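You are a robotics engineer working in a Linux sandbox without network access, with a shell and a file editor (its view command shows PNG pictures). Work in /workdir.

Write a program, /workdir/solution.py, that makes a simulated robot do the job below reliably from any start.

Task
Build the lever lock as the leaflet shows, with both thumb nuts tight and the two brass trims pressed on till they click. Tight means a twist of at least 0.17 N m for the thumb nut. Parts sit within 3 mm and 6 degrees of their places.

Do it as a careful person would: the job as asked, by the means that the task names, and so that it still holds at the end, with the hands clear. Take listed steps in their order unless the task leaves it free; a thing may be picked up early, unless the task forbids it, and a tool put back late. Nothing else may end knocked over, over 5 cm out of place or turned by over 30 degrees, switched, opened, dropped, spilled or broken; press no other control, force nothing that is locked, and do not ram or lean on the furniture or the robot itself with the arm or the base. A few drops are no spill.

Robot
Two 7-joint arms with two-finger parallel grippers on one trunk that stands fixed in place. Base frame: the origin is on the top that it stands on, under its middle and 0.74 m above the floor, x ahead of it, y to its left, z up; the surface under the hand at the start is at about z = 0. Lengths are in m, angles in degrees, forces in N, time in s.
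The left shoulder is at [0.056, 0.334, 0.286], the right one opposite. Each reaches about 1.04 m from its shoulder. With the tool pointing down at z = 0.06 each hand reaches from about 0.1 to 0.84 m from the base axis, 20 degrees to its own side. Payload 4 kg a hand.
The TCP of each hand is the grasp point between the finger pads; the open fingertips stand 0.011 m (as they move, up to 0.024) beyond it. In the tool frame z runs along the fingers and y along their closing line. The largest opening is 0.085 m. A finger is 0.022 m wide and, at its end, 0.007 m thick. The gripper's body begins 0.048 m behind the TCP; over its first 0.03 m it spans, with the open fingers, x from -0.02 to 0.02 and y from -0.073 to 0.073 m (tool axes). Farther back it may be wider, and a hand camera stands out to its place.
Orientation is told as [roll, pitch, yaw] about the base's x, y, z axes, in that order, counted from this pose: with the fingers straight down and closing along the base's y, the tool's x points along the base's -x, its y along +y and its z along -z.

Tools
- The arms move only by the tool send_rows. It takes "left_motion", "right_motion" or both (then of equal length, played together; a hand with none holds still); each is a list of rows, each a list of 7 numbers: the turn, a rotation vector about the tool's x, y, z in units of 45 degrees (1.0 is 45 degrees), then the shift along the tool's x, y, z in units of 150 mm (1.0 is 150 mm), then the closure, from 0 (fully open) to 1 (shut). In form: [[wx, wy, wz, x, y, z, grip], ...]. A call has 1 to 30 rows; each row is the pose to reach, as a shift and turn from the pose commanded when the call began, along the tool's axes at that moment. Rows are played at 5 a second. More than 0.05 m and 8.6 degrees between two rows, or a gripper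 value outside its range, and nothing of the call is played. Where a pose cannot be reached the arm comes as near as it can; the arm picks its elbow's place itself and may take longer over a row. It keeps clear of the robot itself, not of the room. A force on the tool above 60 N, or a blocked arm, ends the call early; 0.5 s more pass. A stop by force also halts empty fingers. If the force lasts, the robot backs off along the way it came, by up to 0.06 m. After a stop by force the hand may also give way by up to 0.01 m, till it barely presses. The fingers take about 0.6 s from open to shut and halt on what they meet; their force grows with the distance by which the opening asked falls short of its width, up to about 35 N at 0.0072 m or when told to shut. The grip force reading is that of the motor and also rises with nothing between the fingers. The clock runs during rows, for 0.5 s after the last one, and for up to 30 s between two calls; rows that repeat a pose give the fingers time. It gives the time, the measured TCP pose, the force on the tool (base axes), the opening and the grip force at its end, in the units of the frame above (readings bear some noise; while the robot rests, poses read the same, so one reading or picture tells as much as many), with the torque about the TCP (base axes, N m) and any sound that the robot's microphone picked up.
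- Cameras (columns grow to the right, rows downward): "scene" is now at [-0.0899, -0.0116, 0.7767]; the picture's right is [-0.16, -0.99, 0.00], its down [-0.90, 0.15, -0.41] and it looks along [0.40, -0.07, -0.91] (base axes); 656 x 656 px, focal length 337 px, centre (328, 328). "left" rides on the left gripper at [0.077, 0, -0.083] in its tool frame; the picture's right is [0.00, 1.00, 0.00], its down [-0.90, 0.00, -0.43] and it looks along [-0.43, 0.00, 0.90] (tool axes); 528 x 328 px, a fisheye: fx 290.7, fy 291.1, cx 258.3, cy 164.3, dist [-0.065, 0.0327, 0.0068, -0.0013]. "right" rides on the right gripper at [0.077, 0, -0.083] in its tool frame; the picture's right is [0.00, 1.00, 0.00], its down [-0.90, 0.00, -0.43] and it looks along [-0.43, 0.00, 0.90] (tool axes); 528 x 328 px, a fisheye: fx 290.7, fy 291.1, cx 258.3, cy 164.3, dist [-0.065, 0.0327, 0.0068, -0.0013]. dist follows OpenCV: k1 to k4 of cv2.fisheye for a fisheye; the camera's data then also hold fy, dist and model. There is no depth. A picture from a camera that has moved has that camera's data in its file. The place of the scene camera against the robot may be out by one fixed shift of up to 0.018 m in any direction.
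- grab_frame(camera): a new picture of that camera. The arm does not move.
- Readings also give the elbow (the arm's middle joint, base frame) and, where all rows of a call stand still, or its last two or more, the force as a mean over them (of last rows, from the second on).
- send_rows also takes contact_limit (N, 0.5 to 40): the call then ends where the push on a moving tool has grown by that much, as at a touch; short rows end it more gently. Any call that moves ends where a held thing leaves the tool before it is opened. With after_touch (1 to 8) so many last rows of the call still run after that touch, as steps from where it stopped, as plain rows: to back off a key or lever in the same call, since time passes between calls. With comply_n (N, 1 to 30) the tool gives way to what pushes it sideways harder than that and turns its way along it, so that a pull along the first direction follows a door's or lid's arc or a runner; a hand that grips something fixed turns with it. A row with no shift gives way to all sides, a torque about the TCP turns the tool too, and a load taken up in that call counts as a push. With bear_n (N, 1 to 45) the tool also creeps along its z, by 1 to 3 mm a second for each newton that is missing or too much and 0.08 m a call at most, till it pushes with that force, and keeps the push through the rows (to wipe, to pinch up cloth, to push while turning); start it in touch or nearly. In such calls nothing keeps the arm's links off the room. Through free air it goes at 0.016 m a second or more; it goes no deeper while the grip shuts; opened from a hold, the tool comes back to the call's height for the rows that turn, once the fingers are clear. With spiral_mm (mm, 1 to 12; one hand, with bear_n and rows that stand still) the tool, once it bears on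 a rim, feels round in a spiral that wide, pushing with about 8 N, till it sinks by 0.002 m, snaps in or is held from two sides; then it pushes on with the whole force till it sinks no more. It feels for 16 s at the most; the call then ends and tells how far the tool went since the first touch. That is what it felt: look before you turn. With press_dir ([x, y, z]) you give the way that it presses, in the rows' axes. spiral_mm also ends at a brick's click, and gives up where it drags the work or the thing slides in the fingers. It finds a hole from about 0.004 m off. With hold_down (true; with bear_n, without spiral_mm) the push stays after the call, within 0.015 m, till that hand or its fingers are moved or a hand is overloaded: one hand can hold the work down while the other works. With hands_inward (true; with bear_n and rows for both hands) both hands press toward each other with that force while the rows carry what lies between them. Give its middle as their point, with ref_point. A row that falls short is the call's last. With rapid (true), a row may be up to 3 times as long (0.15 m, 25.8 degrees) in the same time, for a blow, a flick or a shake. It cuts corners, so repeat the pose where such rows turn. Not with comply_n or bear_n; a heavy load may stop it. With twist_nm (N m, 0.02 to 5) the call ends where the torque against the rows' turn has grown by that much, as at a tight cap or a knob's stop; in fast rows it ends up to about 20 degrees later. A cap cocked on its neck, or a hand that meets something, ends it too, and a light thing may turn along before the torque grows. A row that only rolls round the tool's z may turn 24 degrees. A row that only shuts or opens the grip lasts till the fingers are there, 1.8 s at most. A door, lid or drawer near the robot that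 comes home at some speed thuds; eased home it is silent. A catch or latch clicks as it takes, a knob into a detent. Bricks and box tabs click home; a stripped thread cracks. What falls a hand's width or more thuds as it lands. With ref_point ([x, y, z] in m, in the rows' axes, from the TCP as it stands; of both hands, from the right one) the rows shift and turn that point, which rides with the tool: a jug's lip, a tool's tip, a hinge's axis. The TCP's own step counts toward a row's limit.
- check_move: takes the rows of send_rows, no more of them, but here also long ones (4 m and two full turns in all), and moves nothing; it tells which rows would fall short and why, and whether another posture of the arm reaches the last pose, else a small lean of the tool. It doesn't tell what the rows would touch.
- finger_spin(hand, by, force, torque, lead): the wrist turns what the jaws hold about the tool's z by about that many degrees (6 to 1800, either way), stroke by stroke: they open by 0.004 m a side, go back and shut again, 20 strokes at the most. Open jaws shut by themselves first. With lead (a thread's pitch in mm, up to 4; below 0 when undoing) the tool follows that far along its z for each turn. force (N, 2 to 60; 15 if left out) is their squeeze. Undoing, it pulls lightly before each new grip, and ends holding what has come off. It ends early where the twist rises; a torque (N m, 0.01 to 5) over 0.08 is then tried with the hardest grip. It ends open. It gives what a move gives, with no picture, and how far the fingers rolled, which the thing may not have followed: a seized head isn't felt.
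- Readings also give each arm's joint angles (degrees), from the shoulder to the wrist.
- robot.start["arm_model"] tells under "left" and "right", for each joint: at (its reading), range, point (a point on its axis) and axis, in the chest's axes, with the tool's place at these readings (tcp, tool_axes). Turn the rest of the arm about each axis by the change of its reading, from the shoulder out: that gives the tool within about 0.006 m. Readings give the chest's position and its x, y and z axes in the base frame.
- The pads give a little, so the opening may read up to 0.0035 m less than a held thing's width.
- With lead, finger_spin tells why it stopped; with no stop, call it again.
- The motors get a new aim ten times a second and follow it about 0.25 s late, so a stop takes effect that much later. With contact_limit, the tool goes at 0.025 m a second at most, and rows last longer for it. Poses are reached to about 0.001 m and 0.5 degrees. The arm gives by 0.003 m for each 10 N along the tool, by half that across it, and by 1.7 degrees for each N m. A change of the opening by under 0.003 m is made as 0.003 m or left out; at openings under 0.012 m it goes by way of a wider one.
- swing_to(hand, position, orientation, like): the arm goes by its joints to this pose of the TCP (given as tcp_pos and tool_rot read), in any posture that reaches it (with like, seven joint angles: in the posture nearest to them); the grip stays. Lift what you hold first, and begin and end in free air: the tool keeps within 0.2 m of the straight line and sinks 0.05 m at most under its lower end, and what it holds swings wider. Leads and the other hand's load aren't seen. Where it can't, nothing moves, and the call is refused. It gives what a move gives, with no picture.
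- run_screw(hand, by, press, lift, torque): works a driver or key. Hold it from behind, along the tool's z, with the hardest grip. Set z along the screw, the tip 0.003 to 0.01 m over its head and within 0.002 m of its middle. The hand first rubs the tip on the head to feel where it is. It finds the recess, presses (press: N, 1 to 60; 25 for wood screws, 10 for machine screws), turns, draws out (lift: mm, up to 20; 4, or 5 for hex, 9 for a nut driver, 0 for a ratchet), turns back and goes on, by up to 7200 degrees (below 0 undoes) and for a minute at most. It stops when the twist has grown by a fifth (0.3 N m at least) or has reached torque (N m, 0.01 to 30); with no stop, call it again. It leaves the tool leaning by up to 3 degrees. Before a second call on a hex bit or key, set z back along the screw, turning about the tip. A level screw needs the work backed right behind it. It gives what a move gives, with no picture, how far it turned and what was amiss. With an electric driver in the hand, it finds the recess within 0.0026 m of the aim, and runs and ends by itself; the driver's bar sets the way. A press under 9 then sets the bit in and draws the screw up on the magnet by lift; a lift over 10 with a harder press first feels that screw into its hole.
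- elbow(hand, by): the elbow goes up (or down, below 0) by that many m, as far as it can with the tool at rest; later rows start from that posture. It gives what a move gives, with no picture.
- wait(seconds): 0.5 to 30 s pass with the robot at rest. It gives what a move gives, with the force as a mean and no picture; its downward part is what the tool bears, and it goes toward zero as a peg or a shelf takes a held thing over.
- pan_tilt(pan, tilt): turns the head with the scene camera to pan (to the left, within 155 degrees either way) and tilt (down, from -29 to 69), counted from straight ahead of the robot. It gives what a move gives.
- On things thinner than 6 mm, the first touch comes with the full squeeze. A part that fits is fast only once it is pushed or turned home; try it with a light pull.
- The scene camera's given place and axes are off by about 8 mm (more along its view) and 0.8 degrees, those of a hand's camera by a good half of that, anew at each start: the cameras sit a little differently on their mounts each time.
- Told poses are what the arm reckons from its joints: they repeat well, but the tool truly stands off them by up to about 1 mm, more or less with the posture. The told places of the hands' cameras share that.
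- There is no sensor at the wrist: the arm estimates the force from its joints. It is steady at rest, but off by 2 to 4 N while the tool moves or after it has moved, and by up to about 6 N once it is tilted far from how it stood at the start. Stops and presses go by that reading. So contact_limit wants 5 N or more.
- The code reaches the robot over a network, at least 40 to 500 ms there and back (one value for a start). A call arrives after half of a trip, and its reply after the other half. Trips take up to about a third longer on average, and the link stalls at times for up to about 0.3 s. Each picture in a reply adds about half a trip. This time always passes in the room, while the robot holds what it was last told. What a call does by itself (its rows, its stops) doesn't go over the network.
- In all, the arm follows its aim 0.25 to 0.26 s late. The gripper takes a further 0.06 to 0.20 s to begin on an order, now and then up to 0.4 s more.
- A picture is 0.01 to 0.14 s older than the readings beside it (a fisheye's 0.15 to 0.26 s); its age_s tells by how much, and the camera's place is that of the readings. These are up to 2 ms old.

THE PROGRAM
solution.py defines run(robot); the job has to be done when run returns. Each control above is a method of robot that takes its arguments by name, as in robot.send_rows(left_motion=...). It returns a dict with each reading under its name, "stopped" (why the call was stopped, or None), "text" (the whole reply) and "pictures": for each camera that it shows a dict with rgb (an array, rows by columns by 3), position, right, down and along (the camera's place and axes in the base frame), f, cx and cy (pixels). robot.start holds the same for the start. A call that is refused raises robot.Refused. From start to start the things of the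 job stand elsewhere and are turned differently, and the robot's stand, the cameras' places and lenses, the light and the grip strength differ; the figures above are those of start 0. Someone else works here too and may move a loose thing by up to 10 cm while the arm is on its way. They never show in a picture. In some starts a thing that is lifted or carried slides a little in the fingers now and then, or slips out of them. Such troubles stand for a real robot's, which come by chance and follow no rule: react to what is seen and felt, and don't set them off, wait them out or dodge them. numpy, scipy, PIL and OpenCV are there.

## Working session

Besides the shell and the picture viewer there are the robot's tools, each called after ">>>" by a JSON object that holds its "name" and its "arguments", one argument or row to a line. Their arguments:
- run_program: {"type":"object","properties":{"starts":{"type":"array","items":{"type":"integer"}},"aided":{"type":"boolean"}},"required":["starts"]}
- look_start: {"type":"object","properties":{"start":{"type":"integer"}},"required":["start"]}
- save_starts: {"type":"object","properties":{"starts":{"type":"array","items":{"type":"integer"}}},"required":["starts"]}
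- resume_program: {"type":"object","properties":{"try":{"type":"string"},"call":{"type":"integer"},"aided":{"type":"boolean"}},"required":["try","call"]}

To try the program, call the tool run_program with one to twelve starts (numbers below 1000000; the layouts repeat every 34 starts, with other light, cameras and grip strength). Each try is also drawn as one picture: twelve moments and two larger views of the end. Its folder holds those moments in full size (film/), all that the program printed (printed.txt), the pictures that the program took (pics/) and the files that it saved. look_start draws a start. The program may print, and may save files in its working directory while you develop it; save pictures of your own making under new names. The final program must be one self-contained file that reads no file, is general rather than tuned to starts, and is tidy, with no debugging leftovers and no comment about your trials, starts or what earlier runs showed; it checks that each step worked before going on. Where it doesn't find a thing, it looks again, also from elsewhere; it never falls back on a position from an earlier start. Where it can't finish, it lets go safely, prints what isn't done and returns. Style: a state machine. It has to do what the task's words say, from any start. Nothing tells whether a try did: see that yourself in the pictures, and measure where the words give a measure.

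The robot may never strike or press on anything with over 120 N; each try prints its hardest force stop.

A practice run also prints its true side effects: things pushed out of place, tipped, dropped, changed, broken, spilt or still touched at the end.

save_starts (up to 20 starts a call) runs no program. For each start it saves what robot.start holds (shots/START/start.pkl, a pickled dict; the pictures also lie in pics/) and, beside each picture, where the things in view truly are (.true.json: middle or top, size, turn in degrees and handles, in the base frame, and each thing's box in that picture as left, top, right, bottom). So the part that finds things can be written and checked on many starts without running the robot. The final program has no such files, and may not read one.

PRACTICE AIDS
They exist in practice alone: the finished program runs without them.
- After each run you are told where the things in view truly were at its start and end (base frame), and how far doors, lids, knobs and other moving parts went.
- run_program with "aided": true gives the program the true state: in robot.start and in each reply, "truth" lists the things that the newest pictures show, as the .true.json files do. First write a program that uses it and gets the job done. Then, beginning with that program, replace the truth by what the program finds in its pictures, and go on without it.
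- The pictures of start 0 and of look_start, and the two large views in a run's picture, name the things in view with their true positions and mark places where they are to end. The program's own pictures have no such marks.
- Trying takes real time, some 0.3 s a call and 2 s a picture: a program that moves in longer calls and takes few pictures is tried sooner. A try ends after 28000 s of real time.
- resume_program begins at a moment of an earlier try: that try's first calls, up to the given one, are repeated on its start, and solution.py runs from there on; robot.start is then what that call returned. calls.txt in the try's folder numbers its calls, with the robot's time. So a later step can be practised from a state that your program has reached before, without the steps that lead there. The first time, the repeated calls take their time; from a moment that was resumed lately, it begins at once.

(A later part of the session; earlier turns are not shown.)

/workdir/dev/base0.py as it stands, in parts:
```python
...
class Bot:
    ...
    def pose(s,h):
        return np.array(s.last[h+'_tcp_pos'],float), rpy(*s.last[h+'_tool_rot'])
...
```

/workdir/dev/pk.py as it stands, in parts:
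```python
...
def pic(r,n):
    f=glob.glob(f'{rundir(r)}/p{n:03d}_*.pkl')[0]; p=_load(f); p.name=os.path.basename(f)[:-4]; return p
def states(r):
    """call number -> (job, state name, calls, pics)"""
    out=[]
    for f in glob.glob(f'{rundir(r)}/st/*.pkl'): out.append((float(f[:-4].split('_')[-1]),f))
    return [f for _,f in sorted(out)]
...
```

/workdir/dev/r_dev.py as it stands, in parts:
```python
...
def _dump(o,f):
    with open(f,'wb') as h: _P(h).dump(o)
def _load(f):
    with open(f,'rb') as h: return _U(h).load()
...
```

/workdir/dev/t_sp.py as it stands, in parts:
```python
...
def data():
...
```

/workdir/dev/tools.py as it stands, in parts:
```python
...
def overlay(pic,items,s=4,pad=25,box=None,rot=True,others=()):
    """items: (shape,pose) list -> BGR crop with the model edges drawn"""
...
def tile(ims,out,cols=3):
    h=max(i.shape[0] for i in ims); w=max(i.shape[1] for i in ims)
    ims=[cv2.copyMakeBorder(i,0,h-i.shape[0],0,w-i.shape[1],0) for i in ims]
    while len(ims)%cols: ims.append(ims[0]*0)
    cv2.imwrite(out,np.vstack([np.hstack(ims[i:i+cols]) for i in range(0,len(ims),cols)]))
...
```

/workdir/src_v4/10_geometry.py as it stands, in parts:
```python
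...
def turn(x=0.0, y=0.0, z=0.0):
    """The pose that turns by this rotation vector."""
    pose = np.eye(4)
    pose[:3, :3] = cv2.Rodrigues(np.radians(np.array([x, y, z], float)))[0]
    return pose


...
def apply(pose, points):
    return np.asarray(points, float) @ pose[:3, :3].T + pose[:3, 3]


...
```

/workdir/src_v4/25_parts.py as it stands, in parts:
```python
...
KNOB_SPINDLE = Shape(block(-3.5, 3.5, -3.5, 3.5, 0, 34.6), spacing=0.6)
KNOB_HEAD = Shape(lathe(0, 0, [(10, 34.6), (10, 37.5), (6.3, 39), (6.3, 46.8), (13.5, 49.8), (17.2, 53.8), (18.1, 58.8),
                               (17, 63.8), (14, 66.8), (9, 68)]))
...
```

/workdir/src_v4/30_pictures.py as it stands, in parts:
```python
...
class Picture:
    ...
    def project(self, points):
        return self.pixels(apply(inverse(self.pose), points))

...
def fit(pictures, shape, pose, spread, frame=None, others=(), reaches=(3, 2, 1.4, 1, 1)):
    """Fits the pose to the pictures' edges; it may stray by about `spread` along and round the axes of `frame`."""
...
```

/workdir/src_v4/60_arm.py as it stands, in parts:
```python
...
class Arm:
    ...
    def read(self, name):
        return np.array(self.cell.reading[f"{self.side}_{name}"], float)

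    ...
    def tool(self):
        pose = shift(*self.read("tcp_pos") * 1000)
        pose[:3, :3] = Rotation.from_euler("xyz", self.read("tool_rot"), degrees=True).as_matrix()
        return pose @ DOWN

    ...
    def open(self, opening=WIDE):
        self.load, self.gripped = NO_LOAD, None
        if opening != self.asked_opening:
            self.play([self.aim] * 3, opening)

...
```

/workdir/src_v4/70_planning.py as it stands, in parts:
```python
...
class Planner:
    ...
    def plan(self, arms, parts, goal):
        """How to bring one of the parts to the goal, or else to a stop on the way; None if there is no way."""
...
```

```bash
cd /workdir; cat src/50_limb.py; cat dev/r_dev.py dev/r_inj.py dev/pk.py dev/t_sp.py; ls dev
```

```text
# ----------------------------------------------------------------------------------------------
# The arms' kinematics, and routes that keep clear of the workplace and the robot
# ----------------------------------------------------------------------------------------------

class Trouble(Exception):
    """A step did not go as planned."""


class NoWay(Trouble):
    """No safe motion was found; nothing has been touched."""


class Slipped(Trouble):
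    """The part is no longer between the fingers."""


class Stuck(Exception):
    """The job cannot be finished."""


def tool_at(point, yaw, lean=0.0):
    """A tool pose that points down; a positive lean tips the wrist toward the hand's camera."""
    return planar(*point, yaw) @ turn(y=-lean) @ DOWN


def between(start, end, share):
    pose = start @ turn(*rotation_vector(inverse(start) @ end) * share)
    pose[:3, 3] = start[:3, 3] + (end[:3, 3] - start[:3, 3]) * share
    return pose


def zyz(rotation, flipped=False):
    """Three angles about z, y and z again; `flipped` picks the set whose middle angle is negative."""
    r, sign = rotation, -1 if flipped else 1
    return np.degrees([np.arctan2(sign * r[1, 2], sign * r[0, 2]), sign * np.arccos(np.clip(r[2, 2], -1, 1)),
                       np.arctan2(sign * r[2, 1], -sign * r[2, 0])])


class Limb:
    """One arm's joints, from the model that the robot tells."""

    def __init__(self, model, chest):
        self.points, self.axes = (np.array(model["point"]) + chest) * 1000, unit(np.array(model["axis"]))
        self.at, self.limit = np.array(model["at"]), np.array(model["range"])[:, 1]
        self.tool = shift(*(np.array(model["tcp"]) + chest) * 1000)
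        self.tool[:3, :3] = Rotation.from_matrix(np.array(model["tool_axes"]).T).as_matrix()
        sign = -np.sign(self.axes[0, 2])
        self.signs = np.array([-sign, 1, sign, 1, sign, 1, sign])
        self.shoulder = np.r_[self.points[0, :2], self.points[1, 2]]
        self.upper = abs((self.points[3] - self.points[1]) @ self.axes[2])
        self.fore = abs((self.points[5] - self.points[3]) @ self.axes[4])
        self.hand = abs((self.tool[:3, 3] - self.points[5]) @ self.axes[6])

    def frames(self, joints):
        """Each joint's point and axis, and the tool's pose."""
        motion, points, axes = np.eye(4), [], []
        for point, axis, angle in zip(self.points, self.axes, joints - self.at):
            points.append(apply(motion, point))
            axes.append(motion[:3, :3] @ axis)
            step = turn(*axis * angle)
            step[:3, 3] = point - step[:3, :3] @ point
            motion = motion @ step
        return np.array(points), np.array(axes), motion @ self.tool

    def bearing(self, point):
        return float(np.degrees(np.arctan2(*(point[:2] - self.shoulder[:2])[::-1])))

    def bend(self, tool):
        """The elbow's angle for this tool pose; 0 or 180 where it is out of reach."""
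        span = length(tool[:3, 3] - self.hand * tool[:3, 2] - self.shoulder)
        cosine = (span ** 2 - self.upper ** 2 - self.fore ** 2) / (2 * self.upper * self.fore)
        return float(np.degrees(np.arccos(np.clip(cosine, -1, 1))))

    def sketch(self, tool, swivel=0.0):
        """Rough joint angles for the pose, with the elbow swung aside by `swivel` from straight up."""
        bend = self.bend(tool)
        way = unit(tool[:3, 3] - self.hand * tool[:3, 2] - self.shoulder)
        up = turn(*way * swivel)[:3, :3] @ unit(UP - way * way[2])
        rise = np.arctan2(self.fore * np.sin(np.radians(bend)), self.upper + self.fore * np.cos(np.radians(bend)))
        z, y = np.cos(rise) * way + np.sin(rise) * up, np.cross(up, way)
        upper = np.c_[np.cross(y, z), y, z]
        shoulder = min(zyz(upper), zyz(upper, flipped=True), key=lambda angles: abs(angles[2]))
        wrist = zyz((upper @ turn(y=bend)[:3, :3]).T @ (tool @ turn(z=180))[:3, :3])
        return np.r_[shoulder, bend, wrist] * self.signs

    def solve(self, joints, tool):
        """The joint angles next to the given ones that reach the pose."""
        for _ in range(3):
            points, axes, now = self.frames(joints)
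            slopes = np.r_[np.radians(np.cross(axes, now[:3, 3] - points)).T, 5 * axes.T]
            error = np.r_[tool[:3, 3] - now[:3, 3], 5 * rotation_vector(tool @ inverse(now))]
            joints = joints + slopes.T @ np.linalg.solve(slopes @ slopes.T + 0.01 * np.eye(6), error)
        return joints

    def within(self, joints):
        return bool(np.all(np.abs(joints) <= self.limit - 1) and joints[3] >= 10 and joints[5] >= 10)

    def easy(self, joints):
        """Whether the posture keeps away from the joints' ends and from a straight elbow or wrist."""
        within = np.all(np.abs(joints) <= self.limit - (10, 5, 10, 2.5, 10, 5, 12))
        return bool(within and joints[3] >= 22 and joints[5] >= 14)


# Balls (x, y, z, radius) round the hand, in the tool's axes; the last five stand for the wide open fingers.
HAND_BALLS = np.array([(0, 0, -260, 48), (0, 0, -210, 45), (0, 0, -160, 43), (0, 0, -115, 42),
                       (58, 22, -155, 30), (58, -22, -155, 30), (80, 0, -100, 22), (-42, 0, -102, 26),
                       (0, 50, -75, 26), (0, -50, -75, 26), (0, 48, -15, 30), (0, -48, -15, 30), (0, 0, 0, 26)])
TRAVEL_HEIGHT, CARRY_HEIGHT = 110, 30
LEAFLET_FOOT, LEAFLET_SLOPE, LEAFLET_TOP, WALL = 242, np.radians(30), 262, 440


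def hand_balls(tool, load=NO_LOAD):
    balls = np.r_[HAND_BALLS, load]
    return np.c_[apply(tool, balls[:, :3]), balls[:, 3]]


def arm_balls(limb, joints, load=NO_LOAD):
    """Balls round the upper arm (the first seven), the forearm (the next five), the hand and its load."""
    points, _, tool = limb.frames(joints)
    return np.r_[np.c_[np.linspace(points[1], points[3], 7), np.full(7, 58)],
                 np.c_[np.linspace(points[3], points[5], 6)[1:], np.full(5, 54)], hand_balls(tool, load)]


def ball_gap(first, second):
    return float((cdist(first[:, :3], second[:, :3]) - first[:, 3:] - second[:, 3]).min())


def raised(tool, load=NO_LOAD, height=TRAVEL_HEIGHT + 4):
    """The pose straight above this one from which hand and load pass over all that lies on the bench."""
    balls = hand_balls(tool, load)
    return shift(z=max(0.0, height - (balls[:, 2] - balls[:, 3]).min())) @ tool


def corner(*gaps):
    """The distance from a corner, given the distances from its faces."""
    return length(np.maximum(np.stack(gaps, -1), 0)) + np.minimum(np.max(gaps, 0), 0)


class Room:
    """What stands round the case (wall, leaflets, the neighbours' kits) and the robot's fixed parts."""

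    def __init__(self, case, limbs):
        self.back = inverse(case)
        self.posts = [((0, 0), 24, 900), ((0, 0), 49, 45), ((0, 0), 36, 100), *((limb.shoulder[:2], 50, 335) for limb in limbs)]

    def workplace(self, points):
        """Each point's distance from the workplace's fixed things."""
        x, y, z = np.moveaxis(apply(self.back, points), -1, 0)
        before = (LEAFLET_FOOT - y) * np.cos(LEAFLET_SLOPE) + z * np.sin(LEAFLET_SLOPE)
        beside = np.min([np.abs(x - 2) - 218, 425 - x, x + 620], 0)
        leaflets = corner(np.maximum(before, z - LEAFLET_TOP), beside)
        return np.min([WALL - y, leaflets, corner(410 - x, z - 50), corner(x + 560, z - 130)], 0)

    def robot(self, points):
        """Each point's distance from the arms' feet and from the trunk with its plate and leaning mast."""
        x, y, z = np.moveaxis(points, -1, 0)
        plate = corner(np.abs(x + 19) - 92, np.abs(y) - 27, np.abs(z - 100) - 7)
        mast = corner(np.hypot(x + 0.28 * (z - 106), y) - 22, 100 - z)
        return np.min([plate, mast, *(corner(length(points[..., :2] - place) - radius, z - top)
                                      for place, radius, top in self.posts)], 0)

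    def clearance(self, points):
        """The least distance of these points from the room and the robot's fixed parts as they rise."""
        points = points + np.array([0, 50, 100])[:, None, None] * UP
        return min(self.workplace(points).min(), self.robot(points).min() - 3)

    def in_sight(self, eye, points, balls):
        """Which points are hidden from the eye neither by the room nor by the robot."""
        rays = np.linspace(points, eye, 30)[1:-5]
        gaps = [self.robot(rays), self.workplace(rays), *(length(rays - ball[:3]) - ball[3] for ball in balls)]
        return np.min(gaps, (0, 1)) > 0

    def gap(self, balls):
        """An arm's least distance from the room, the robot's fixed parts and itself."""
        centres, radii = balls[:, :3], balls[:, 3]
        return min((self.workplace(centres) - radii).min(), (self.robot(centres[3:]) - radii[3:]).min(),
                   ball_gap(balls[:5], balls[12:]))

    def stance(self, limb, tools, roomy=False):
        """Postures along the tool poses, taken one after the other; None if there are no easy, clear ones.

        If `roomy`, there must be space to spare, even for wide open fingers."""
        gap, balls = (20, slice(None)) if roomy else (4, slice(-5))
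        for swivel in 0, 12, -12, 25, -25, 40, -40:
            if not all(limb.easy(limb.sketch(tool, swivel)) for tool in (tools[-1], tools[0])):
                continue
            path = [limb.solve(limb.sketch(tools[0], swivel), tools[0])]
            for start, end in zip(tools, tools[1:]):
                path += [limb.solve(path[-1], between(start, end, 0.5))]
                path += [limb.solve(path[-1], end)]
            if all(limb.easy(joints) and self.gap(arm_balls(limb, joints)[balls]) >= gap for joints in path):
                return path
        return None

    def route(self, limb, start, goal, load=NO_LOAD, other=None, effort=2500):
        """Postures to swing through from start to goal, and the balls swept; None if there is no way."""
        def gap(joints):
            balls = arm_balls(limb, joints, load)
            return min(self.gap(balls), np.inf if other is None else ball_gap(balls, other) - 20,
                       (balls[:, 2] - balls[:, 3]).min() - TRAVEL_HEIGHT + 20)

        def leg(a, b):
            return np.linspace(a, b, int(np.abs(b - a).max() / 5) + 3)

        def clear(a, b, least=10):
            return all(gap(joints) >= min(least, *(ends + length(joints - [start, goal]) / 4)) for joints in leg(a, b)[::-1])

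        ends = np.array([gap(start), gap(goal)]) - 2
        plain = (way for way in self._detours(limb, start, goal, (200, 340, 480)) if all(clear(*ab, 15) for ab in zip(way, way[1:])))
        way = next(plain, None) or self._explore(limb, start, goal, clear, effort)
        if way is None:
            return None
        return ([joints for ab in zip(way, way[1:]) for joints in self._hops(limb, *ab)],
                np.concatenate([arm_balls(limb, joints, load) for ab in zip(way, way[1:]) for joints in leg(*ab)]))

    @staticmethod
    def _explore(limb, start, goal, clear, effort):
        """A way of clear legs, found by growing a tree of postures from each end; None if the trees do not meet."""
        random, trees = np.random.default_rng(), ([[start]], [[goal]])
        for count in range(effort):
            point = limb.shoulder + apply(turn(z=random.uniform(0, 360)), random.uniform((80, 0, -130), (480, 0, 280)))
            aim = limb.sketch(tool_at(point, *random.uniform((0, -30), (360, 30))), random.uniform(-50, 50))
            branch = min(trees[count % 2], key=lambda branch: length(branch[-1] - aim))
            step = branch[-1] + (aim - branch[-1]) * min(1, random.uniform(15, 90) / length(aim - branch[-1]))
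            if limb.within(step) and clear(branch[-1], step):
                trees[count % 2].append([*branch, step])
                rest = min(trees[1 - count % 2], key=lambda branch: length(branch[-1] - step))
                if clear(rest[-1], step):
                    left, way = [*branch, step, *rest[::-1]][::-1 if count % 2 else 1], [start]
                    while len(left) > 1:
                        left = left[next((k for k in range(len(left) - 1, 1, -1) if clear(left[0], left[k])), 1):]
                        way.append(left[0])
                    return way
        return None

    def skim(self, limb, start, goal, load, points, relief):
        """Postures a short way apart that take these points of hand and load just over the relief, from above the
        start to above the goal, and the balls swept; None if there is no such way."""
        def gap(joints):
            return min(self.gap(arm_balls(limb, joints, load)[:-len(load) - 5]),
                       8 + self.clearance(apply(limb.frames(joints)[2], points[::9])))

        ends = [gap(joints) - 2 for joints in (start, goal)]
        steepest = max(180 - tilt_of(limb.frames(joints)[2]) for joints in (start, goal)) + 12
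        for way in self._detours(limb, start, goal, (90,)):
            legs = [np.linspace(a, b, 4 * int(self._stride(limb, a, b) / 45 + 1) + 1)[1:] for a, b in zip(way, way[1:])]
            path = np.concatenate([[start], *legs])
            tools = np.array([limb.frames(joints)[2] for joints in path])
            if max(180 - tilt_of(tool) for tool in tools) > steepest:
                continue
            swept = points @ tools[:, :3, :3].transpose(0, 2, 1) + tools[:, None, :3, 3]
            heights = tools[:, 2, 3] + np.maximum(CARRY_HEIGHT - swept[..., 2].min(1), 10 - relief.headroom(swept, 12))
            stops = [limb.solve(path[k], shift(z=heights[max(k - 4, 0):k + 5].max() - tools[k, 2, 3]) @ tools[k])
                     for k in range(0, len(path), 4)]
            if all(limb.within(joints) and gap(joints) >= min(15, *np.add(ends, length(joints - [stops[0], stops[-1]]) / 3))
                   for joints in stops):
                return stops, np.concatenate([arm_balls(limb, joints, load) for joints in stops])
        return None

    @staticmethod
    def _stride(limb, start, goal):
        """About how many mm the hand and its load travel in a swing."""
        tools = [limb.frames(joints)[2] for joints in np.linspace(start, goal, 5)]
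        return sum(apart(a, b) @ (1, 1.3) for a, b in zip(tools, tools[1:]))

    @staticmethod
    def tucked(limb, joints, radius, height):
        """The posture with the hand upright at this radius and height, facing the way that these joints do."""
        bearing = np.radians(limb.bearing(limb.frames(joints)[0][5]))
        point = [*limb.shoulder[:2] + radius * np.array([np.cos(bearing), np.sin(bearing)]), height]
        return np.r_[limb.sketch(tool_at(point, 0))[:6], joints[6]]

    def _detours(self, limb, start, goal, heights):
        """Sequences of postures from start to goal, the shortest first."""
        ways = [[start, goal]]
        radii = [length(limb.frames(joints)[0][5, :2] - limb.shoulder[:2]) for joints in (start, goal)]
        for radius, height in itertools.product((None, 420, 300, 220, 170, 130), heights):
            a, b = (self.tucked(limb, joints, radius or min(own, 620), height) for joints, own in zip((start, goal), radii))
            ways += [start, (a + b) / 2, goal], [start, a, goal], [start, b, goal], [start, a, b, goal]
        return sorted((way for way in ways if all(map(limb.within, way[1:-1]))),
                      key=lambda way: np.abs(np.diff(way, axis=0)).max(1).sum())

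    def _hops(self, limb, start, goal):
        """Splits a swing until the tool keeps near the straight line in each part."""
        middle = (start + goal) / 2
        a, b, c = (limb.frames(joints)[2][:3, 3] for joints in (start, middle, goal))
        if length(b - (a + c) / 2) < 120 and b[2] > min(a[2], c[2]) - 25:
            return [goal]
        return self._hops(limb, start, middle) + self._hops(limb, middle, goal)


# ---- development harness ----
import pickle, glob, os, json, traceback
np.set_printoptions(precision=2,suppress=True,linewidth=200)
_G=dict(n=0,calls=0,pic=0,job=None,state='')
_KINDS={K.name:K for K in [s[0] for s in STEPS]+BOARDS}
def _fmt(a):
    if isinstance(a,(float,np.floating)): return '%.2f'%a
    if isinstance(a,np.ndarray): return '['+' '.join('%.2f'%x for x in a.ravel())+']'
    return str(a)
def note(*a):
    with open('log.txt','a') as f: f.write('%d %.0fs '%(_G['calls'],_G.get('t',0))+' '.join(map(_fmt,a))+'\n')
def show(pic,items,s=3):
    im=cv2.resize(np.ascontiguousarray(pic.rgb[:,:,::-1]),None,fx=s,fy=s,interpolation=cv2.INTER_CUBIC)
    for k,(sh,T) in enumerate(items):
        idx,_=pic.visible(sh,T,[o for o in items if o[0] is not sh])
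        for q in pic.project(apply(T,sh.points[idx]))*s+(s-1)/2:
            cv2.circle(im,tuple(np.round(q*16).astype(int)),9,[(0,255,0),(255,0,255),(0,0,255),(255,255,0)][k%4],-1,cv2.LINE_AA,4)
    cv2.imwrite('o%03d_%s.jpg'%(_G['pic'],_G['state']),cv2.rotate(im,cv2.ROTATE_180),[1,88])
class _P(pickle.Pickler):
    def persistent_id(self,o):
        if isinstance(o,Kind): return ('K',o.name)
        if o is _G['robot']: return ('R',)
        if isinstance(o,type) and globals().get(o.__name__) is o and o.__module__==Job.__module__: return ('T',o.__name__)
        if isinstance(o,Shape):
            for k,v in globals().items():
                if v is o: return ('T',k)
            for k,v in _KINDS.items():
                if v.shape is o: return ('S',k)
    def reducer_override(self,o):
        if isinstance(o,Picture):
            d={k:v for k,v in vars(o).items() if k in('camera','tool','opening','fingers','rgb','focal','centre','fisheye','told','pose','balls')}
            d['tints']={}
            return object.__new__,(Picture,),d
        return NotImplemented
class _U(pickle.Unpickler):
    def persistent_load(self,p):
        return _KINDS[p[1]] if p[0]=='K' else _G['robot'] if p[0]=='R' else _KINDS[p[1]].shape if p[0]=='S' else globals()[p[1]]
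Picture.image=functools.cached_property(lambda s:s.rgb.astype(np.float32)); Picture.image.__set_name__(Picture,'image')
def _dump(o,f):
    with open(f,'wb') as h: _P(h).dump(o)
def _load(f):
    with open(f,'rb') as h: return _U(h).load()
_call=Cell.call
def _logged(self,name,**k):
    try: r=_call(self,name,**k)
    except NoWay as e: note('REFUSED',name,e,{a:np.round(b,3).tolist() if a!='hand' else b for a,b in k.items() if 'motion' not in a}); raise
    finally: _G['calls']+=1
    _G['t']=r.get('time_s',_G.get('t',0)); _G['last']=r
    extra=[l for l in r.get('text','').split('\n') if not l.startswith(('left','right','time_s','chest','head pan','taken','stopped','strokes','fingers rolled'))]
    if r.get('stopped') and 'as much as was asked' not in r['stopped'] or extra: note('!!',name,r.get('stopped'),extra)
    with open('text.txt','a') as f: f.write('#%d %s %s\n%s\n'%(_G['calls'],name,{a:b for a,b in k.items() if 'motion' not in a},r.get('text','')))
    return r
Cell.call=_logged
_play=Arm.play
def _played(self,poses,*a,**k):
    r=_play(self,poses,*a,**k)
    with open('aims.txt','a') as f: f.write(json.dumps([_G['calls'],self.side,bool(r),poses[-1].tolist(),self.tool.tolist(),self.joints.tolist(),self.read('ft_force').tolist()])+'\n')
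    return r
Arm.play=_played
_look=Arm.look
def _saved(self):
    p=_look(self); _G['pic']+=1; _dump(p,'p%03d_%s.pkl'%(_G['pic'],_G['state'])); return p
Arm.look=_saved
def _key(r): return '%.4f_%.4f_%.1f'%(sum(r['left_tcp_pos']),sum(r['right_tcp_pos']),r['time_s'])
def _hook(job,state):
    _G['state']=state.__name__; _G['job']=job
    if _G.get('last') and job.bench:
        keep=job.cell.reading; job.cell.reading={k:v for k,v in keep.items() if k not in('pictures','truth')}
        os.makedirs('st',exist_ok=True); f='st/%s.pkl'%_key(keep)
        if not os.path.exists(f): _dump((job,state.__name__,_G['calls'],_G['pic']),f)
        job.cell.reading=keep
    note('>>',state.__name__,len(job.bench.fitted) if job.bench else '')
def _wrap(name):
    f=getattr(Job,name)
    @functools.wraps(f)
    def g(self,*a):
        if _G.get('depth'): return f(self,*a)
        _hook(self,g); t0=time.process_time(); _G['depth']=1
        try:
            if STOP(self,name): return None
            return f(self,*a)
        except (Trouble,Stuck) as e: note('TROUBLE',name,e); raise
        except Exception: note('EXCEPTION',traceback.format_exc()); raise
        finally:
            _G['depth']=0
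            if time.process_time()-t0>8: note('cpu',time.process_time()-t0)
    setattr(Job,name,g)
def STOP(job,name): return False
_run=run
def run(robot):
    _G['robot']=robot
    for n in STATES: _wrap(n)
    try:
        if robot.start['time_s']>0.5:
            num=lambda k:np.array(list(map(float,k.split('_'))))*(100,100,1)
            f=min(sorted(glob.glob('/workdir/runs/*_%s/st/*.pkl'%os.getcwd().split('_')[-1]),reverse=True),key=lambda f:round(length(num(os.path.basename(f)[:-4])-num(_key(robot.start))),1))
            note('key',_key(robot.start))
            job,name,_G['calls'],_G['pic']=_load(f); job.cell.reading=robot.start; note('resumed',f)
            job.run(RESUME(job,name))
        else: _run(robot)
    except Exception: note(traceback.format_exc()); print(traceback.format_exc()[-600:])
def RESUME(job,name): return getattr(job,name)
STATES='find_case survey seek examine accept note_slip pass_over choose approach grasp gauge carry align insert screw press release inspect note_done recover set_down give_up finish'.split()


# ---- injected drops ----
_START=int(os.getcwd().split('start')[-1]); _R=np.random.default_rng(_START)
_EVERY=int(open('/workdir/dev/every.txt').read())
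_DROPS={s:(_R.choice(['lift','mid','mid','case','high']),_R.uniform(0.15,0.95)) for s in range(20) if (s+_START)%_EVERY==0}
def _drop(job,where):
    arm=job.arm; note('INJECT',job.kind.name,where,apply(inverse(job.bench.case),apply(arm.tool@job.plan.held,job.kind.middle)))
    g=arm.gripped; arm.gripped=None; arm.play([arm.aim]*4,arm.opening+10); arm.gripped=g; arm.play([arm.aim]*3,0)
    note('INJECT failed',arm.opening)
_bring=Cell.bring
def _brought(self,arm,tools,points,things):
    job=_G['job']; d=_DROPS.pop(len(job.bench.fitted),None)
    if not d: return _bring(self,arm,tools,points,things)
    if d[0]=='lift': _drop(job,'lift')
    if d[0]=='high': arm.move(shift(z=25)@arm.aim,step=8); _drop(job,'high')
    total=length((tools[0]-arm.aim)[:2,3]); sw=Arm.swing
    def swing(a,*x):
        sw(a,*x)
        if a is arm and d[0]=='mid' and length((tools[0]-arm.aim)[:2,3])<d[1]*total: _drop(job,'mid')
    Arm.swing=swing
    try: _bring(self,arm,tools,points,things)
    finally: Arm.swing=sw
    _drop(job,'case')
Cell.bring=_brought
"""tools + loaders for the harness' pickles"""
exec(open('/workdir/dev/tools.py').read())
_n,_s=note,show
exec(open('/workdir/dev/r_dev.py').read())
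note,show=_n,_s
_G['robot']=object()
def rundir(r): return sorted(glob.glob(f'/workdir/runs/{r}*'))[-1]
def pic(r,n):
    f=glob.glob(f'{rundir(r)}/p{n:03d}_*.pkl')[0]; p=_load(f); p.name=os.path.basename(f)[:-4]; return p
def states(r):
    """call number -> (job, state name, calls, pics)"""
    out=[]
    for f in glob.glob(f'{rundir(r)}/st/*.pkl'): out.append((float(f[:-4].split('_')[-1]),f))
    return [f for _,f in sorted(out)]
def state_at(r,t):
    return _load(min(states(r),key=lambda f:abs(float(f[:-4].split('_')[-1])-t)))
def raw(p,s=2,box=None):
    return overlay(p,[],s=s,box=box or [0,0,528,328])
exec(open('/workdir/dev/pk.py').read())
def sp2(picture, pose, two=True, grow=None):
    near, head = (cv2.dilate(picture.silhouette(shape, pose), None, iterations=margin)
                  for shape, margin in ((KNOB_SPINDLE, 4), (KNOB_HEAD, 2)))
    pixels, colours = np.argwhere(near > head)[:, ::-1], picture.image[near > head]
    if not picture.shows(apply(pose, [(0, 0, 0), (0, 0, 3)]), [(KNOB_HEAD, pose)]).all():
        return 0.0, 0.0
    def misfit(values):
        square = apply(pose @ turn(z=values[0]), KNOB_SPINDLE.solids[0][0][0])
        square = np.roll(square, 1 - np.argmin(length(square - picture.eye)), 0)[:3]
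        above = square + 10 * pose[:3, 2]
        corners = picture.project(np.r_[above[:1], square, above[:0:-1]]) + values[1:3]
        normals = unit(corners[[1, 2, 3, 4, 5]] - corners[[0, 1, 2, 3, 2]])[:, ::-1] * (-1, 1)
        beyond = pixels @ normals.T - np.sum(corners[1:] * normals, 1)
        body = 1 + np.tanh(values[3] - beyond[:, :4].max(1))
        terms = np.c_[np.ones(len(pixels)), pixels - corners[2], body, body * np.tanh(beyond[:, 4])]
        return np.r_[(colours - terms @ np.linalg.lstsq(terms, colours, rcond=None)[0]).ravel(),[(grow or 0)*values[3]]]
    best = min((least_squares(misfit, [yaw, 0, 0, 0], x_scale=[5, 1, 1, 1], loss="soft_l1", f_scale=2, max_nfev=15)
                for yaw in (-30, -8, 8, 30)), key=lambda result: result.cost)
    doubt = np.abs(best.fun).mean() / np.abs(colours - np.median(colours, 0)).mean()
    return wrap(best.x[0], 90), min(1.5, (0.23 * unit(picture.eye - pose[:3, 3]) @ pose[:3, 2] / doubt) ** 2)
def data():
    out=[]
    for s in (1,3,6,11,12,18,25,28):
        D=_load(f'runs/025_start{s}/knob.pkl')
        for c in range(3):
            G=[d for d in D if d['what']=='hand' and d['cycle']==c]
            if G:
                P=[(d['pic'],fit([d['pic']],KNOB_HEAD,d['pose'],[1,1,1,.5,.5,0]),d) for d in G]
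                out.append((f'{s}.{c}',[(p,pose,wrap(d['true']['yaw']-yaw_of(pose),90)) for p,pose,d in P]))
    T={'138':-1,'139':-8.1,'141':-4.2,'144':-0.4,'145':9.1,'146':1.1,'150':-7.1,'152':-2.5,'174':-2.4,'189':None,'190':7.5,'192':-1.1}
    for d in sorted(glob.glob('runs/02[67]_*')):
        R=os.path.basename(d)
        if R[-3:] not in T: continue
        for f in states(R)[-9:]:
            job,name,_,n=_load(f)
            if name=='gauge':
                ps=[]
                while glob.glob(f'{d}/p{n+1:03d}_gauge.pkl'): n+=1; ps.append(pic(R,n))
                out.append((R[-3:],[(p,fit([p],KNOB_HEAD,p.tool@job.plan.held,[1,1,1,.5,.5,0]),T[R[-3:]] or 0) for p in ps]))
    return out
def vote(v):
    votes=np.r_[[(0,0.3)],v]; offsets = wrap(votes[:, 0] - votes[:, :1], 90)
    support = votes[:, 1] * np.exp(-(offsets / 3.5) ** 2); best = support.sum(1).argmax()
    return votes[best, 0] + np.average(offsets[best], weights=support[best]),support[best].sum()
if __name__=='__main__':
    for name,G in data():
        p,pose,t=G[0]; e=apply(inverse(pose@turn(z=t)),p.eye); view=wrap(np.degrees(np.arctan2(e[1],e[0])),90)
        s='%5s view %3.0f'%(name,view)
        for f in (see_spindle,):
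            v=np.array([f(p,pose) for p,pose,t in G]); y,w=vote(v); s+=' | %5.1f w%.1f'%(wrap(y-t,90),w)
        print(s,np.round(wrap(v[:,0]-t,90)).astype(int),v[:,1].round(1))
ba0.py
ba1.py
ba2.py
base0.py
bench
bot.py
cam.py
case0.pkl
case1.pkl
cases.pkl
col0.pkl
col0.py
e1.py
ed.py
every.txt
ex1.py
fake.py
fing.py
fing2.py
mem.sh
parts0.py
parts1.py
pk.py
q1.py
r_dev.py
r_drop.py
r_inj.py
r_knob.py
r_prof.py
r_survey.py
scene0.py
stats.py
t_aims.py
t_ex.py
t_ex2.py
t_find.py
t_insp.py
t_knob.py
t_map.py
t_moves.py
t_np.py
t_nut.py
t_plan.py
t_re.py
t_share.py
t_sp.py
t_survey.py
t_tum.py
tmp.py
tools.py
```

```bash
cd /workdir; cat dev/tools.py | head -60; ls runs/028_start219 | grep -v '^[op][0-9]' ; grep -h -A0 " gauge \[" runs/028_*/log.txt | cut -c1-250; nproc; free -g
```

```text
import sys, os, glob, pickle, time
sys.path.insert(0,'/workdir/dev')
for _f in sorted(glob.glob('/workdir/src/[1-8]*.py')):
    exec(compile(open(_f).read(),_f,'exec'))
np.set_printoptions(precision=2,suppress=True,linewidth=200)
def load(f,usecam=True):
    p=pickle.load(open(f,'rb'))
    T=np.eye(4); T[:3,:3]=p['R']; T[:3,3]=p['tcp']*1000
    pic=Picture(p,p['hand'],T,p['width']*1000); pic.name=os.path.basename(f)[:-4]
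    return pic
def overlay(pic,items,s=4,pad=25,box=None,rot=True,others=()):
    """items: (shape,pose) list -> BGR crop with the model edges drawn"""
    uvs=[]
    for sh,T in items:
        idx,_=pic.visible(sh,T,[o for o in list(items)+list(others) if o[0] is not sh])
        uvs.append(pic.project(apply(T,sh.points[idx])))
    if box is None:
        a=np.concatenate(uvs); c=(a.min(0)+a.max(0))/2 if len(a) else np.array([260,160])
        if np.ndim(pad): h=np.array(pad)
        else: h=(a.max(0)-a.min(0))/2+pad
        box=[*np.round(c-h).astype(int),*(np.round(c-h).astype(int)+np.round(2*h).astype(int))]
    M=np.array([[s,0,-box[0]*s+(s-1)/2],[0,s,-box[1]*s+(s-1)/2]],float)
    im=cv2.warpAffine(np.ascontiguousarray(pic.rgb[:,:,::-1]),M,(int((box[2]-box[0])*s),int((box[3]-box[1])*s)),flags=cv2.INTER_CUBIC)
    for k,uv in enumerate(uvs):
        for q in uv@M[:,:2].T+M[:,2]:
            cv2.circle(im,tuple(np.round(q*16).astype(int)),10,[(0,255,0),(255,0,255),(0,0,255),(255,255,0)][k%4],-1,cv2.LINE_AA,4)
    if rot: im=cv2.rotate(im,cv2.ROTATE_180)
    cv2.putText(im,getattr(pic,'name',''),(3,14),0,0.5,(0,255,255),1)
    return im
def tile(ims,out,cols=3):
    h=max(i.shape[0] for i in ims); w=max(i.shape[1] for i in ims)
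    ims=[cv2.copyMakeBorder(i,0,h-i.shape[0],0,w-i.shape[1],0) for i in ims]
    while len(ims)%cols: ims.append(ims[0]*0)
    cv2.imwrite(out,np.vstack([np.hstack(ims[i:i+cols]) for i in range(0,len(ims),cols)]))
def rectify(pic,T,x0,x1,y0,y1,res=0.1,grid=5):
    u,v=np.meshgrid(np.arange(x0,x1,res),np.arange(y1,y0,-res))
    m=pic.project(apply(T,np.stack([u,v,0*u],-1))).astype(np.float32)
    im=cv2.remap(np.ascontiguousarray(pic.rgb[:,:,::-1]),m[...,0],m[...,1],cv2.INTER_CUBIC)
    if grid:
        for x in range(int(np.ceil(x0/grid)*grid),int(x1)+1,grid):
            for y in range(int(np.ceil(y0/grid)*grid),int(y1)+1,grid):
                cv2.circle(im,(round((x-x0)/res),round((y1-y)/res)),3 if x==0 and y==0 else 1,(0,0,255) if x%10==0 and y%10==0 else (0,255,0),-1)
            if x%10==0: cv2.putText(im,str(x),(round((x-x0)/res)-8,im.shape[0]-3),0,0.4,(255,255,0),1)
        for y in range(int(np.ceil(y0/10)*10),int(y1)+1,10): cv2.putText(im,str(y),(1,round((y1-y)/res)+4),0,0.4,(255,255,0),1)
    cv2.putText(im,getattr(pic,'name',''),(30,14),0,0.5,(0,255,255),1)
    return im
def mount(x): return shift(77,0,-83)@nudge(x)@shift(-77,0,83)@MOUNT0
MOUNT0=np.eye(4); MOUNT0[:3,:3]=np.array([[0,1,0],[-.9026,0,-.4305],[-.4305,0,.9026]]).T; MOUNT0[:3,3]=[77,0,-83]
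def survey(k):
    f=sorted(glob.glob(f'/workdir/runs/*_start{k}/survey.pkl'))[-1]; d=pickle.load(open(f,'rb')); pics=[]
    for q in d['pics']:
        p=Picture.__new__(Picture); p.__dict__.update(q); p.image=p.rgb.astype(np.float32)
        p.balls=NO_LOAD; p.tints={}; p.fingers=[(FINGER,pose) for pose in finger_poses(p.tool,p.opening)]; p.pose=p.tool@d['mounts'][p.camera]; pics.append(p)
    return pics,d['case']
def truth(k):
    import json
    return json.load(open(glob.glob(f'/workdir/shots/{k%34}/pics/*scene.true.json')[0]))['things']
SURVEYS=[0,2,4,33,35,37]+list(range(39,67))
NAMES={'latch bolt':LATCH,'latch spring':SPRING,'latch follower':FOLLOWER,'snib slide':SNIB,'dead bolt':DEAD_BOLT,'key barrel':BARREL,'spacer sleeve':SLEEVE,'clear lock plate':COVER,'spindle knob':KNOB,'lever key':KEY,'thumb nut':NUT,'knob rose':ROUND_TRIM,**{l.name+' plate':l for l in LEVERS}}
def true_poses(k,things=None):
aims.txt
calls.txt
film
film.png
log.txt
pics
printed.txt
solution.py
st
text.txt
900 2170s gauge [0.00 0.30 -16.70 0.58 -18.45 0.64 -19.05 0.52 -3.00 0.60 -10.75 0.50 -16.70 0.69 -3.41 0.55] -17.77
--
649 1324s gauge [0.00 0.30 -0.68 1.50 -0.58 1.50 -0.72 1.50] -0.62
--
740 1429s gauge [0.00 0.30 13.67 0.21 21.38 0.10 42.73 0.23 1.87 0.69 -10.08 0.34 17.47 0.14 -12.48 0.10] 1.41
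--
700 1598s gauge [0.00 0.30 5.91 0.33 -0.02 0.37 12.20 0.31 17.13 0.24 4.27 0.10 5.54 0.60 2.66 1.50] 2.85
--
756 1829s gauge [0.00 0.30 -6.37 0.48 -11.59 0.21 -7.07 0.42 -8.69 0.27 -13.12 0.24 -9.72 0.56 -5.07 0.44] -7.32
--
856 1747s gauge [0.00 0.30 -7.10 0.61 -7.71 0.59 -8.15 0.90 -8.16 0.37 -8.28 0.87 -9.01 0.49] -8.06
--
807 1642s gauge [0.00 0.30 0.70 0.91 1.77 0.43 0.90 1.50 2.52 0.26] 0.98
--
676 1647s gauge [0.00 0.30 5.56 1.50 5.38 1.50 7.15 1.50] 5.92
--
805 1612s gauge [0.00 0.30 -1.55 0.74 -2.06 0.66 0.56 1.50 5.40 0.29 -1.48 1.21] -0.93
2
               total        used        free      shared  buff/cache   available
Mem:               3           0           3           0           0           3
Swap:              0           0           0
```

```bash
cd /workdir; cat > dev/t_sp2.py <<'EOF'
exec(open('/workdir/dev/t_sp.py').read().split("if __name__")[0])
def data28():
    out=[]
    T={'219':-8.3,'229':-0.6,'230':1.4,'231':2.85,'233':-7.3,'234':-8.06,'235':1,'236':5.9,'237':-0.9}
    for d in sorted(glob.glob('runs/028_*')):
        R=os.path.basename(d)
        if R[-3:] not in T: continue
        for f in states(R)[-40:]:
            job,name,_,n=_load(f)
            if name=='gauge':
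                ps=[]
                while glob.glob(f'{d}/p{n+1:03d}_gauge.pkl'): n+=1; ps.append(pic(R,n))
                out.append((R[-3:],[(p,fit([p],KNOB_HEAD,p.tool@job.plan.held,[1,1,1,.5,.5,0]),T[R[-3:]] or 0) for p in ps]))
    return out
if __name__=='__main__':
    D=data()+data28()
    _dump(D,'dev/spdata.pkl'); print(len(D),sum(len(g) for _,g in D))
EOF
time OMP_NUM_THREADS=1 python dev/t_sp2.py; for s in 229 230 231 233 234 235 236 237; do echo $s; grep -A14 " gauge \[" runs/028_start$s/log.txt | grep -E "insert \[|gauge \[" | cut -c1-120; done
```

```text
42 210
229
649 1324s gauge [0.00 0.30 -0.68 1.50 -0.58 1.50 -0.72 1.50] -0.62
667 1348s insert [-0.44 0.59 0.27] [0.80 -1.10 6.80]
230
740 1429s gauge [0.00 0.30 13.67 0.21 21.38 0.10 42.73 0.23 1.87 0.69 -10.08 0.34 17.47 0.14 -12.48 0.10] 1.41
754 1451s insert [-0.02 -0.07 0.01] [-0.80 -0.40 2.40]
231
700 1598s gauge [0.00 0.30 5.91 0.33 -0.02 0.37 12.20 0.31 17.13 0.24 4.27 0.10 5.54 0.60 2.66 1.50] 2.85
715 1620s insert [0.31 0.01 -0.25] [-0.90 -0.30 2.00]
233
756 1829s gauge [0.00 0.30 -6.37 0.48 -11.59 0.21 -7.07 0.42 -8.69 0.27 -13.12 0.24 -9.72 0.56 -5.07 0.44] -7.32
772 1858s insert [-0.18 0.29 0.77] [1.60 3.10 6.60]
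234
856 1747s gauge [0.00 0.30 -7.10 0.61 -7.71 0.59 -8.15 0.90 -8.16 0.37 -8.28 0.87 -9.01 0.49] -8.06
871 1770s insert [0.13 0.37 1.12] [-0.20 0.00 1.30]
235
807 1642s gauge [0.00 0.30 0.70 0.91 1.77 0.43 0.90 1.50 2.52 0.26] 0.98
825 1670s insert [-0.05 0.51 -0.28] [3.00 0.30 5.60]
236
676 1647s gauge [0.00 0.30 5.56 1.50 5.38 1.50 7.15 1.50] 5.92
686 1666s insert [-0.33 -0.15 0.47] [-0.60 0.00 4.40]
237
805 1612s gauge [0.00 0.30 -1.55 0.74 -2.06 0.66 0.56 1.50 5.40 0.29 -1.48 1.21] -0.93
817 1630s insert [0.45 0.08 0.47] [2.00 1.60 5.50]
real	0m4.909s
user	0m1.884s
sys	0m2.485s
```

```bash
cd /workdir; cat > dev/t_sp3.py <<'EOF'
exec(open('/workdir/dev/t_sp.py').read().split("if __name__")[0])
D=_load('dev/spdata.pkl')
def crop(p,pose,t,s=8,h=22):
    c=p.project(apply(pose,[0,0,4])); b=np.round(c-h).astype(int)
    im=overlay(p,[],s=s,box=[*b,*(b+2*h)],rot=False)
    q=(p.project(apply(pose@turn(z=t),KNOB_SPINDLE.solids[0][0][0]))-b)*s+(s-1)/2
    for x in q: cv2.circle(im,tuple(np.round(x).astype(int)),2,(0,255,0),-1)
    return cv2.rotate(im,cv2.ROTATE_180)
if __name__=='__main__':
    ims=[]
    for name,G in D:
        if name in sys.argv[1:]:
            row=[crop(*g,s=5) for g in G[:7]]; ims+=row+[row[0]*0]*(7-len(row))
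    tile(ims,'v/m.png',7)
EOF
OMP_NUM_THREADS=1 python dev/t_sp3.py 219 230 231 233 234 229
```

```text
(no output)
```

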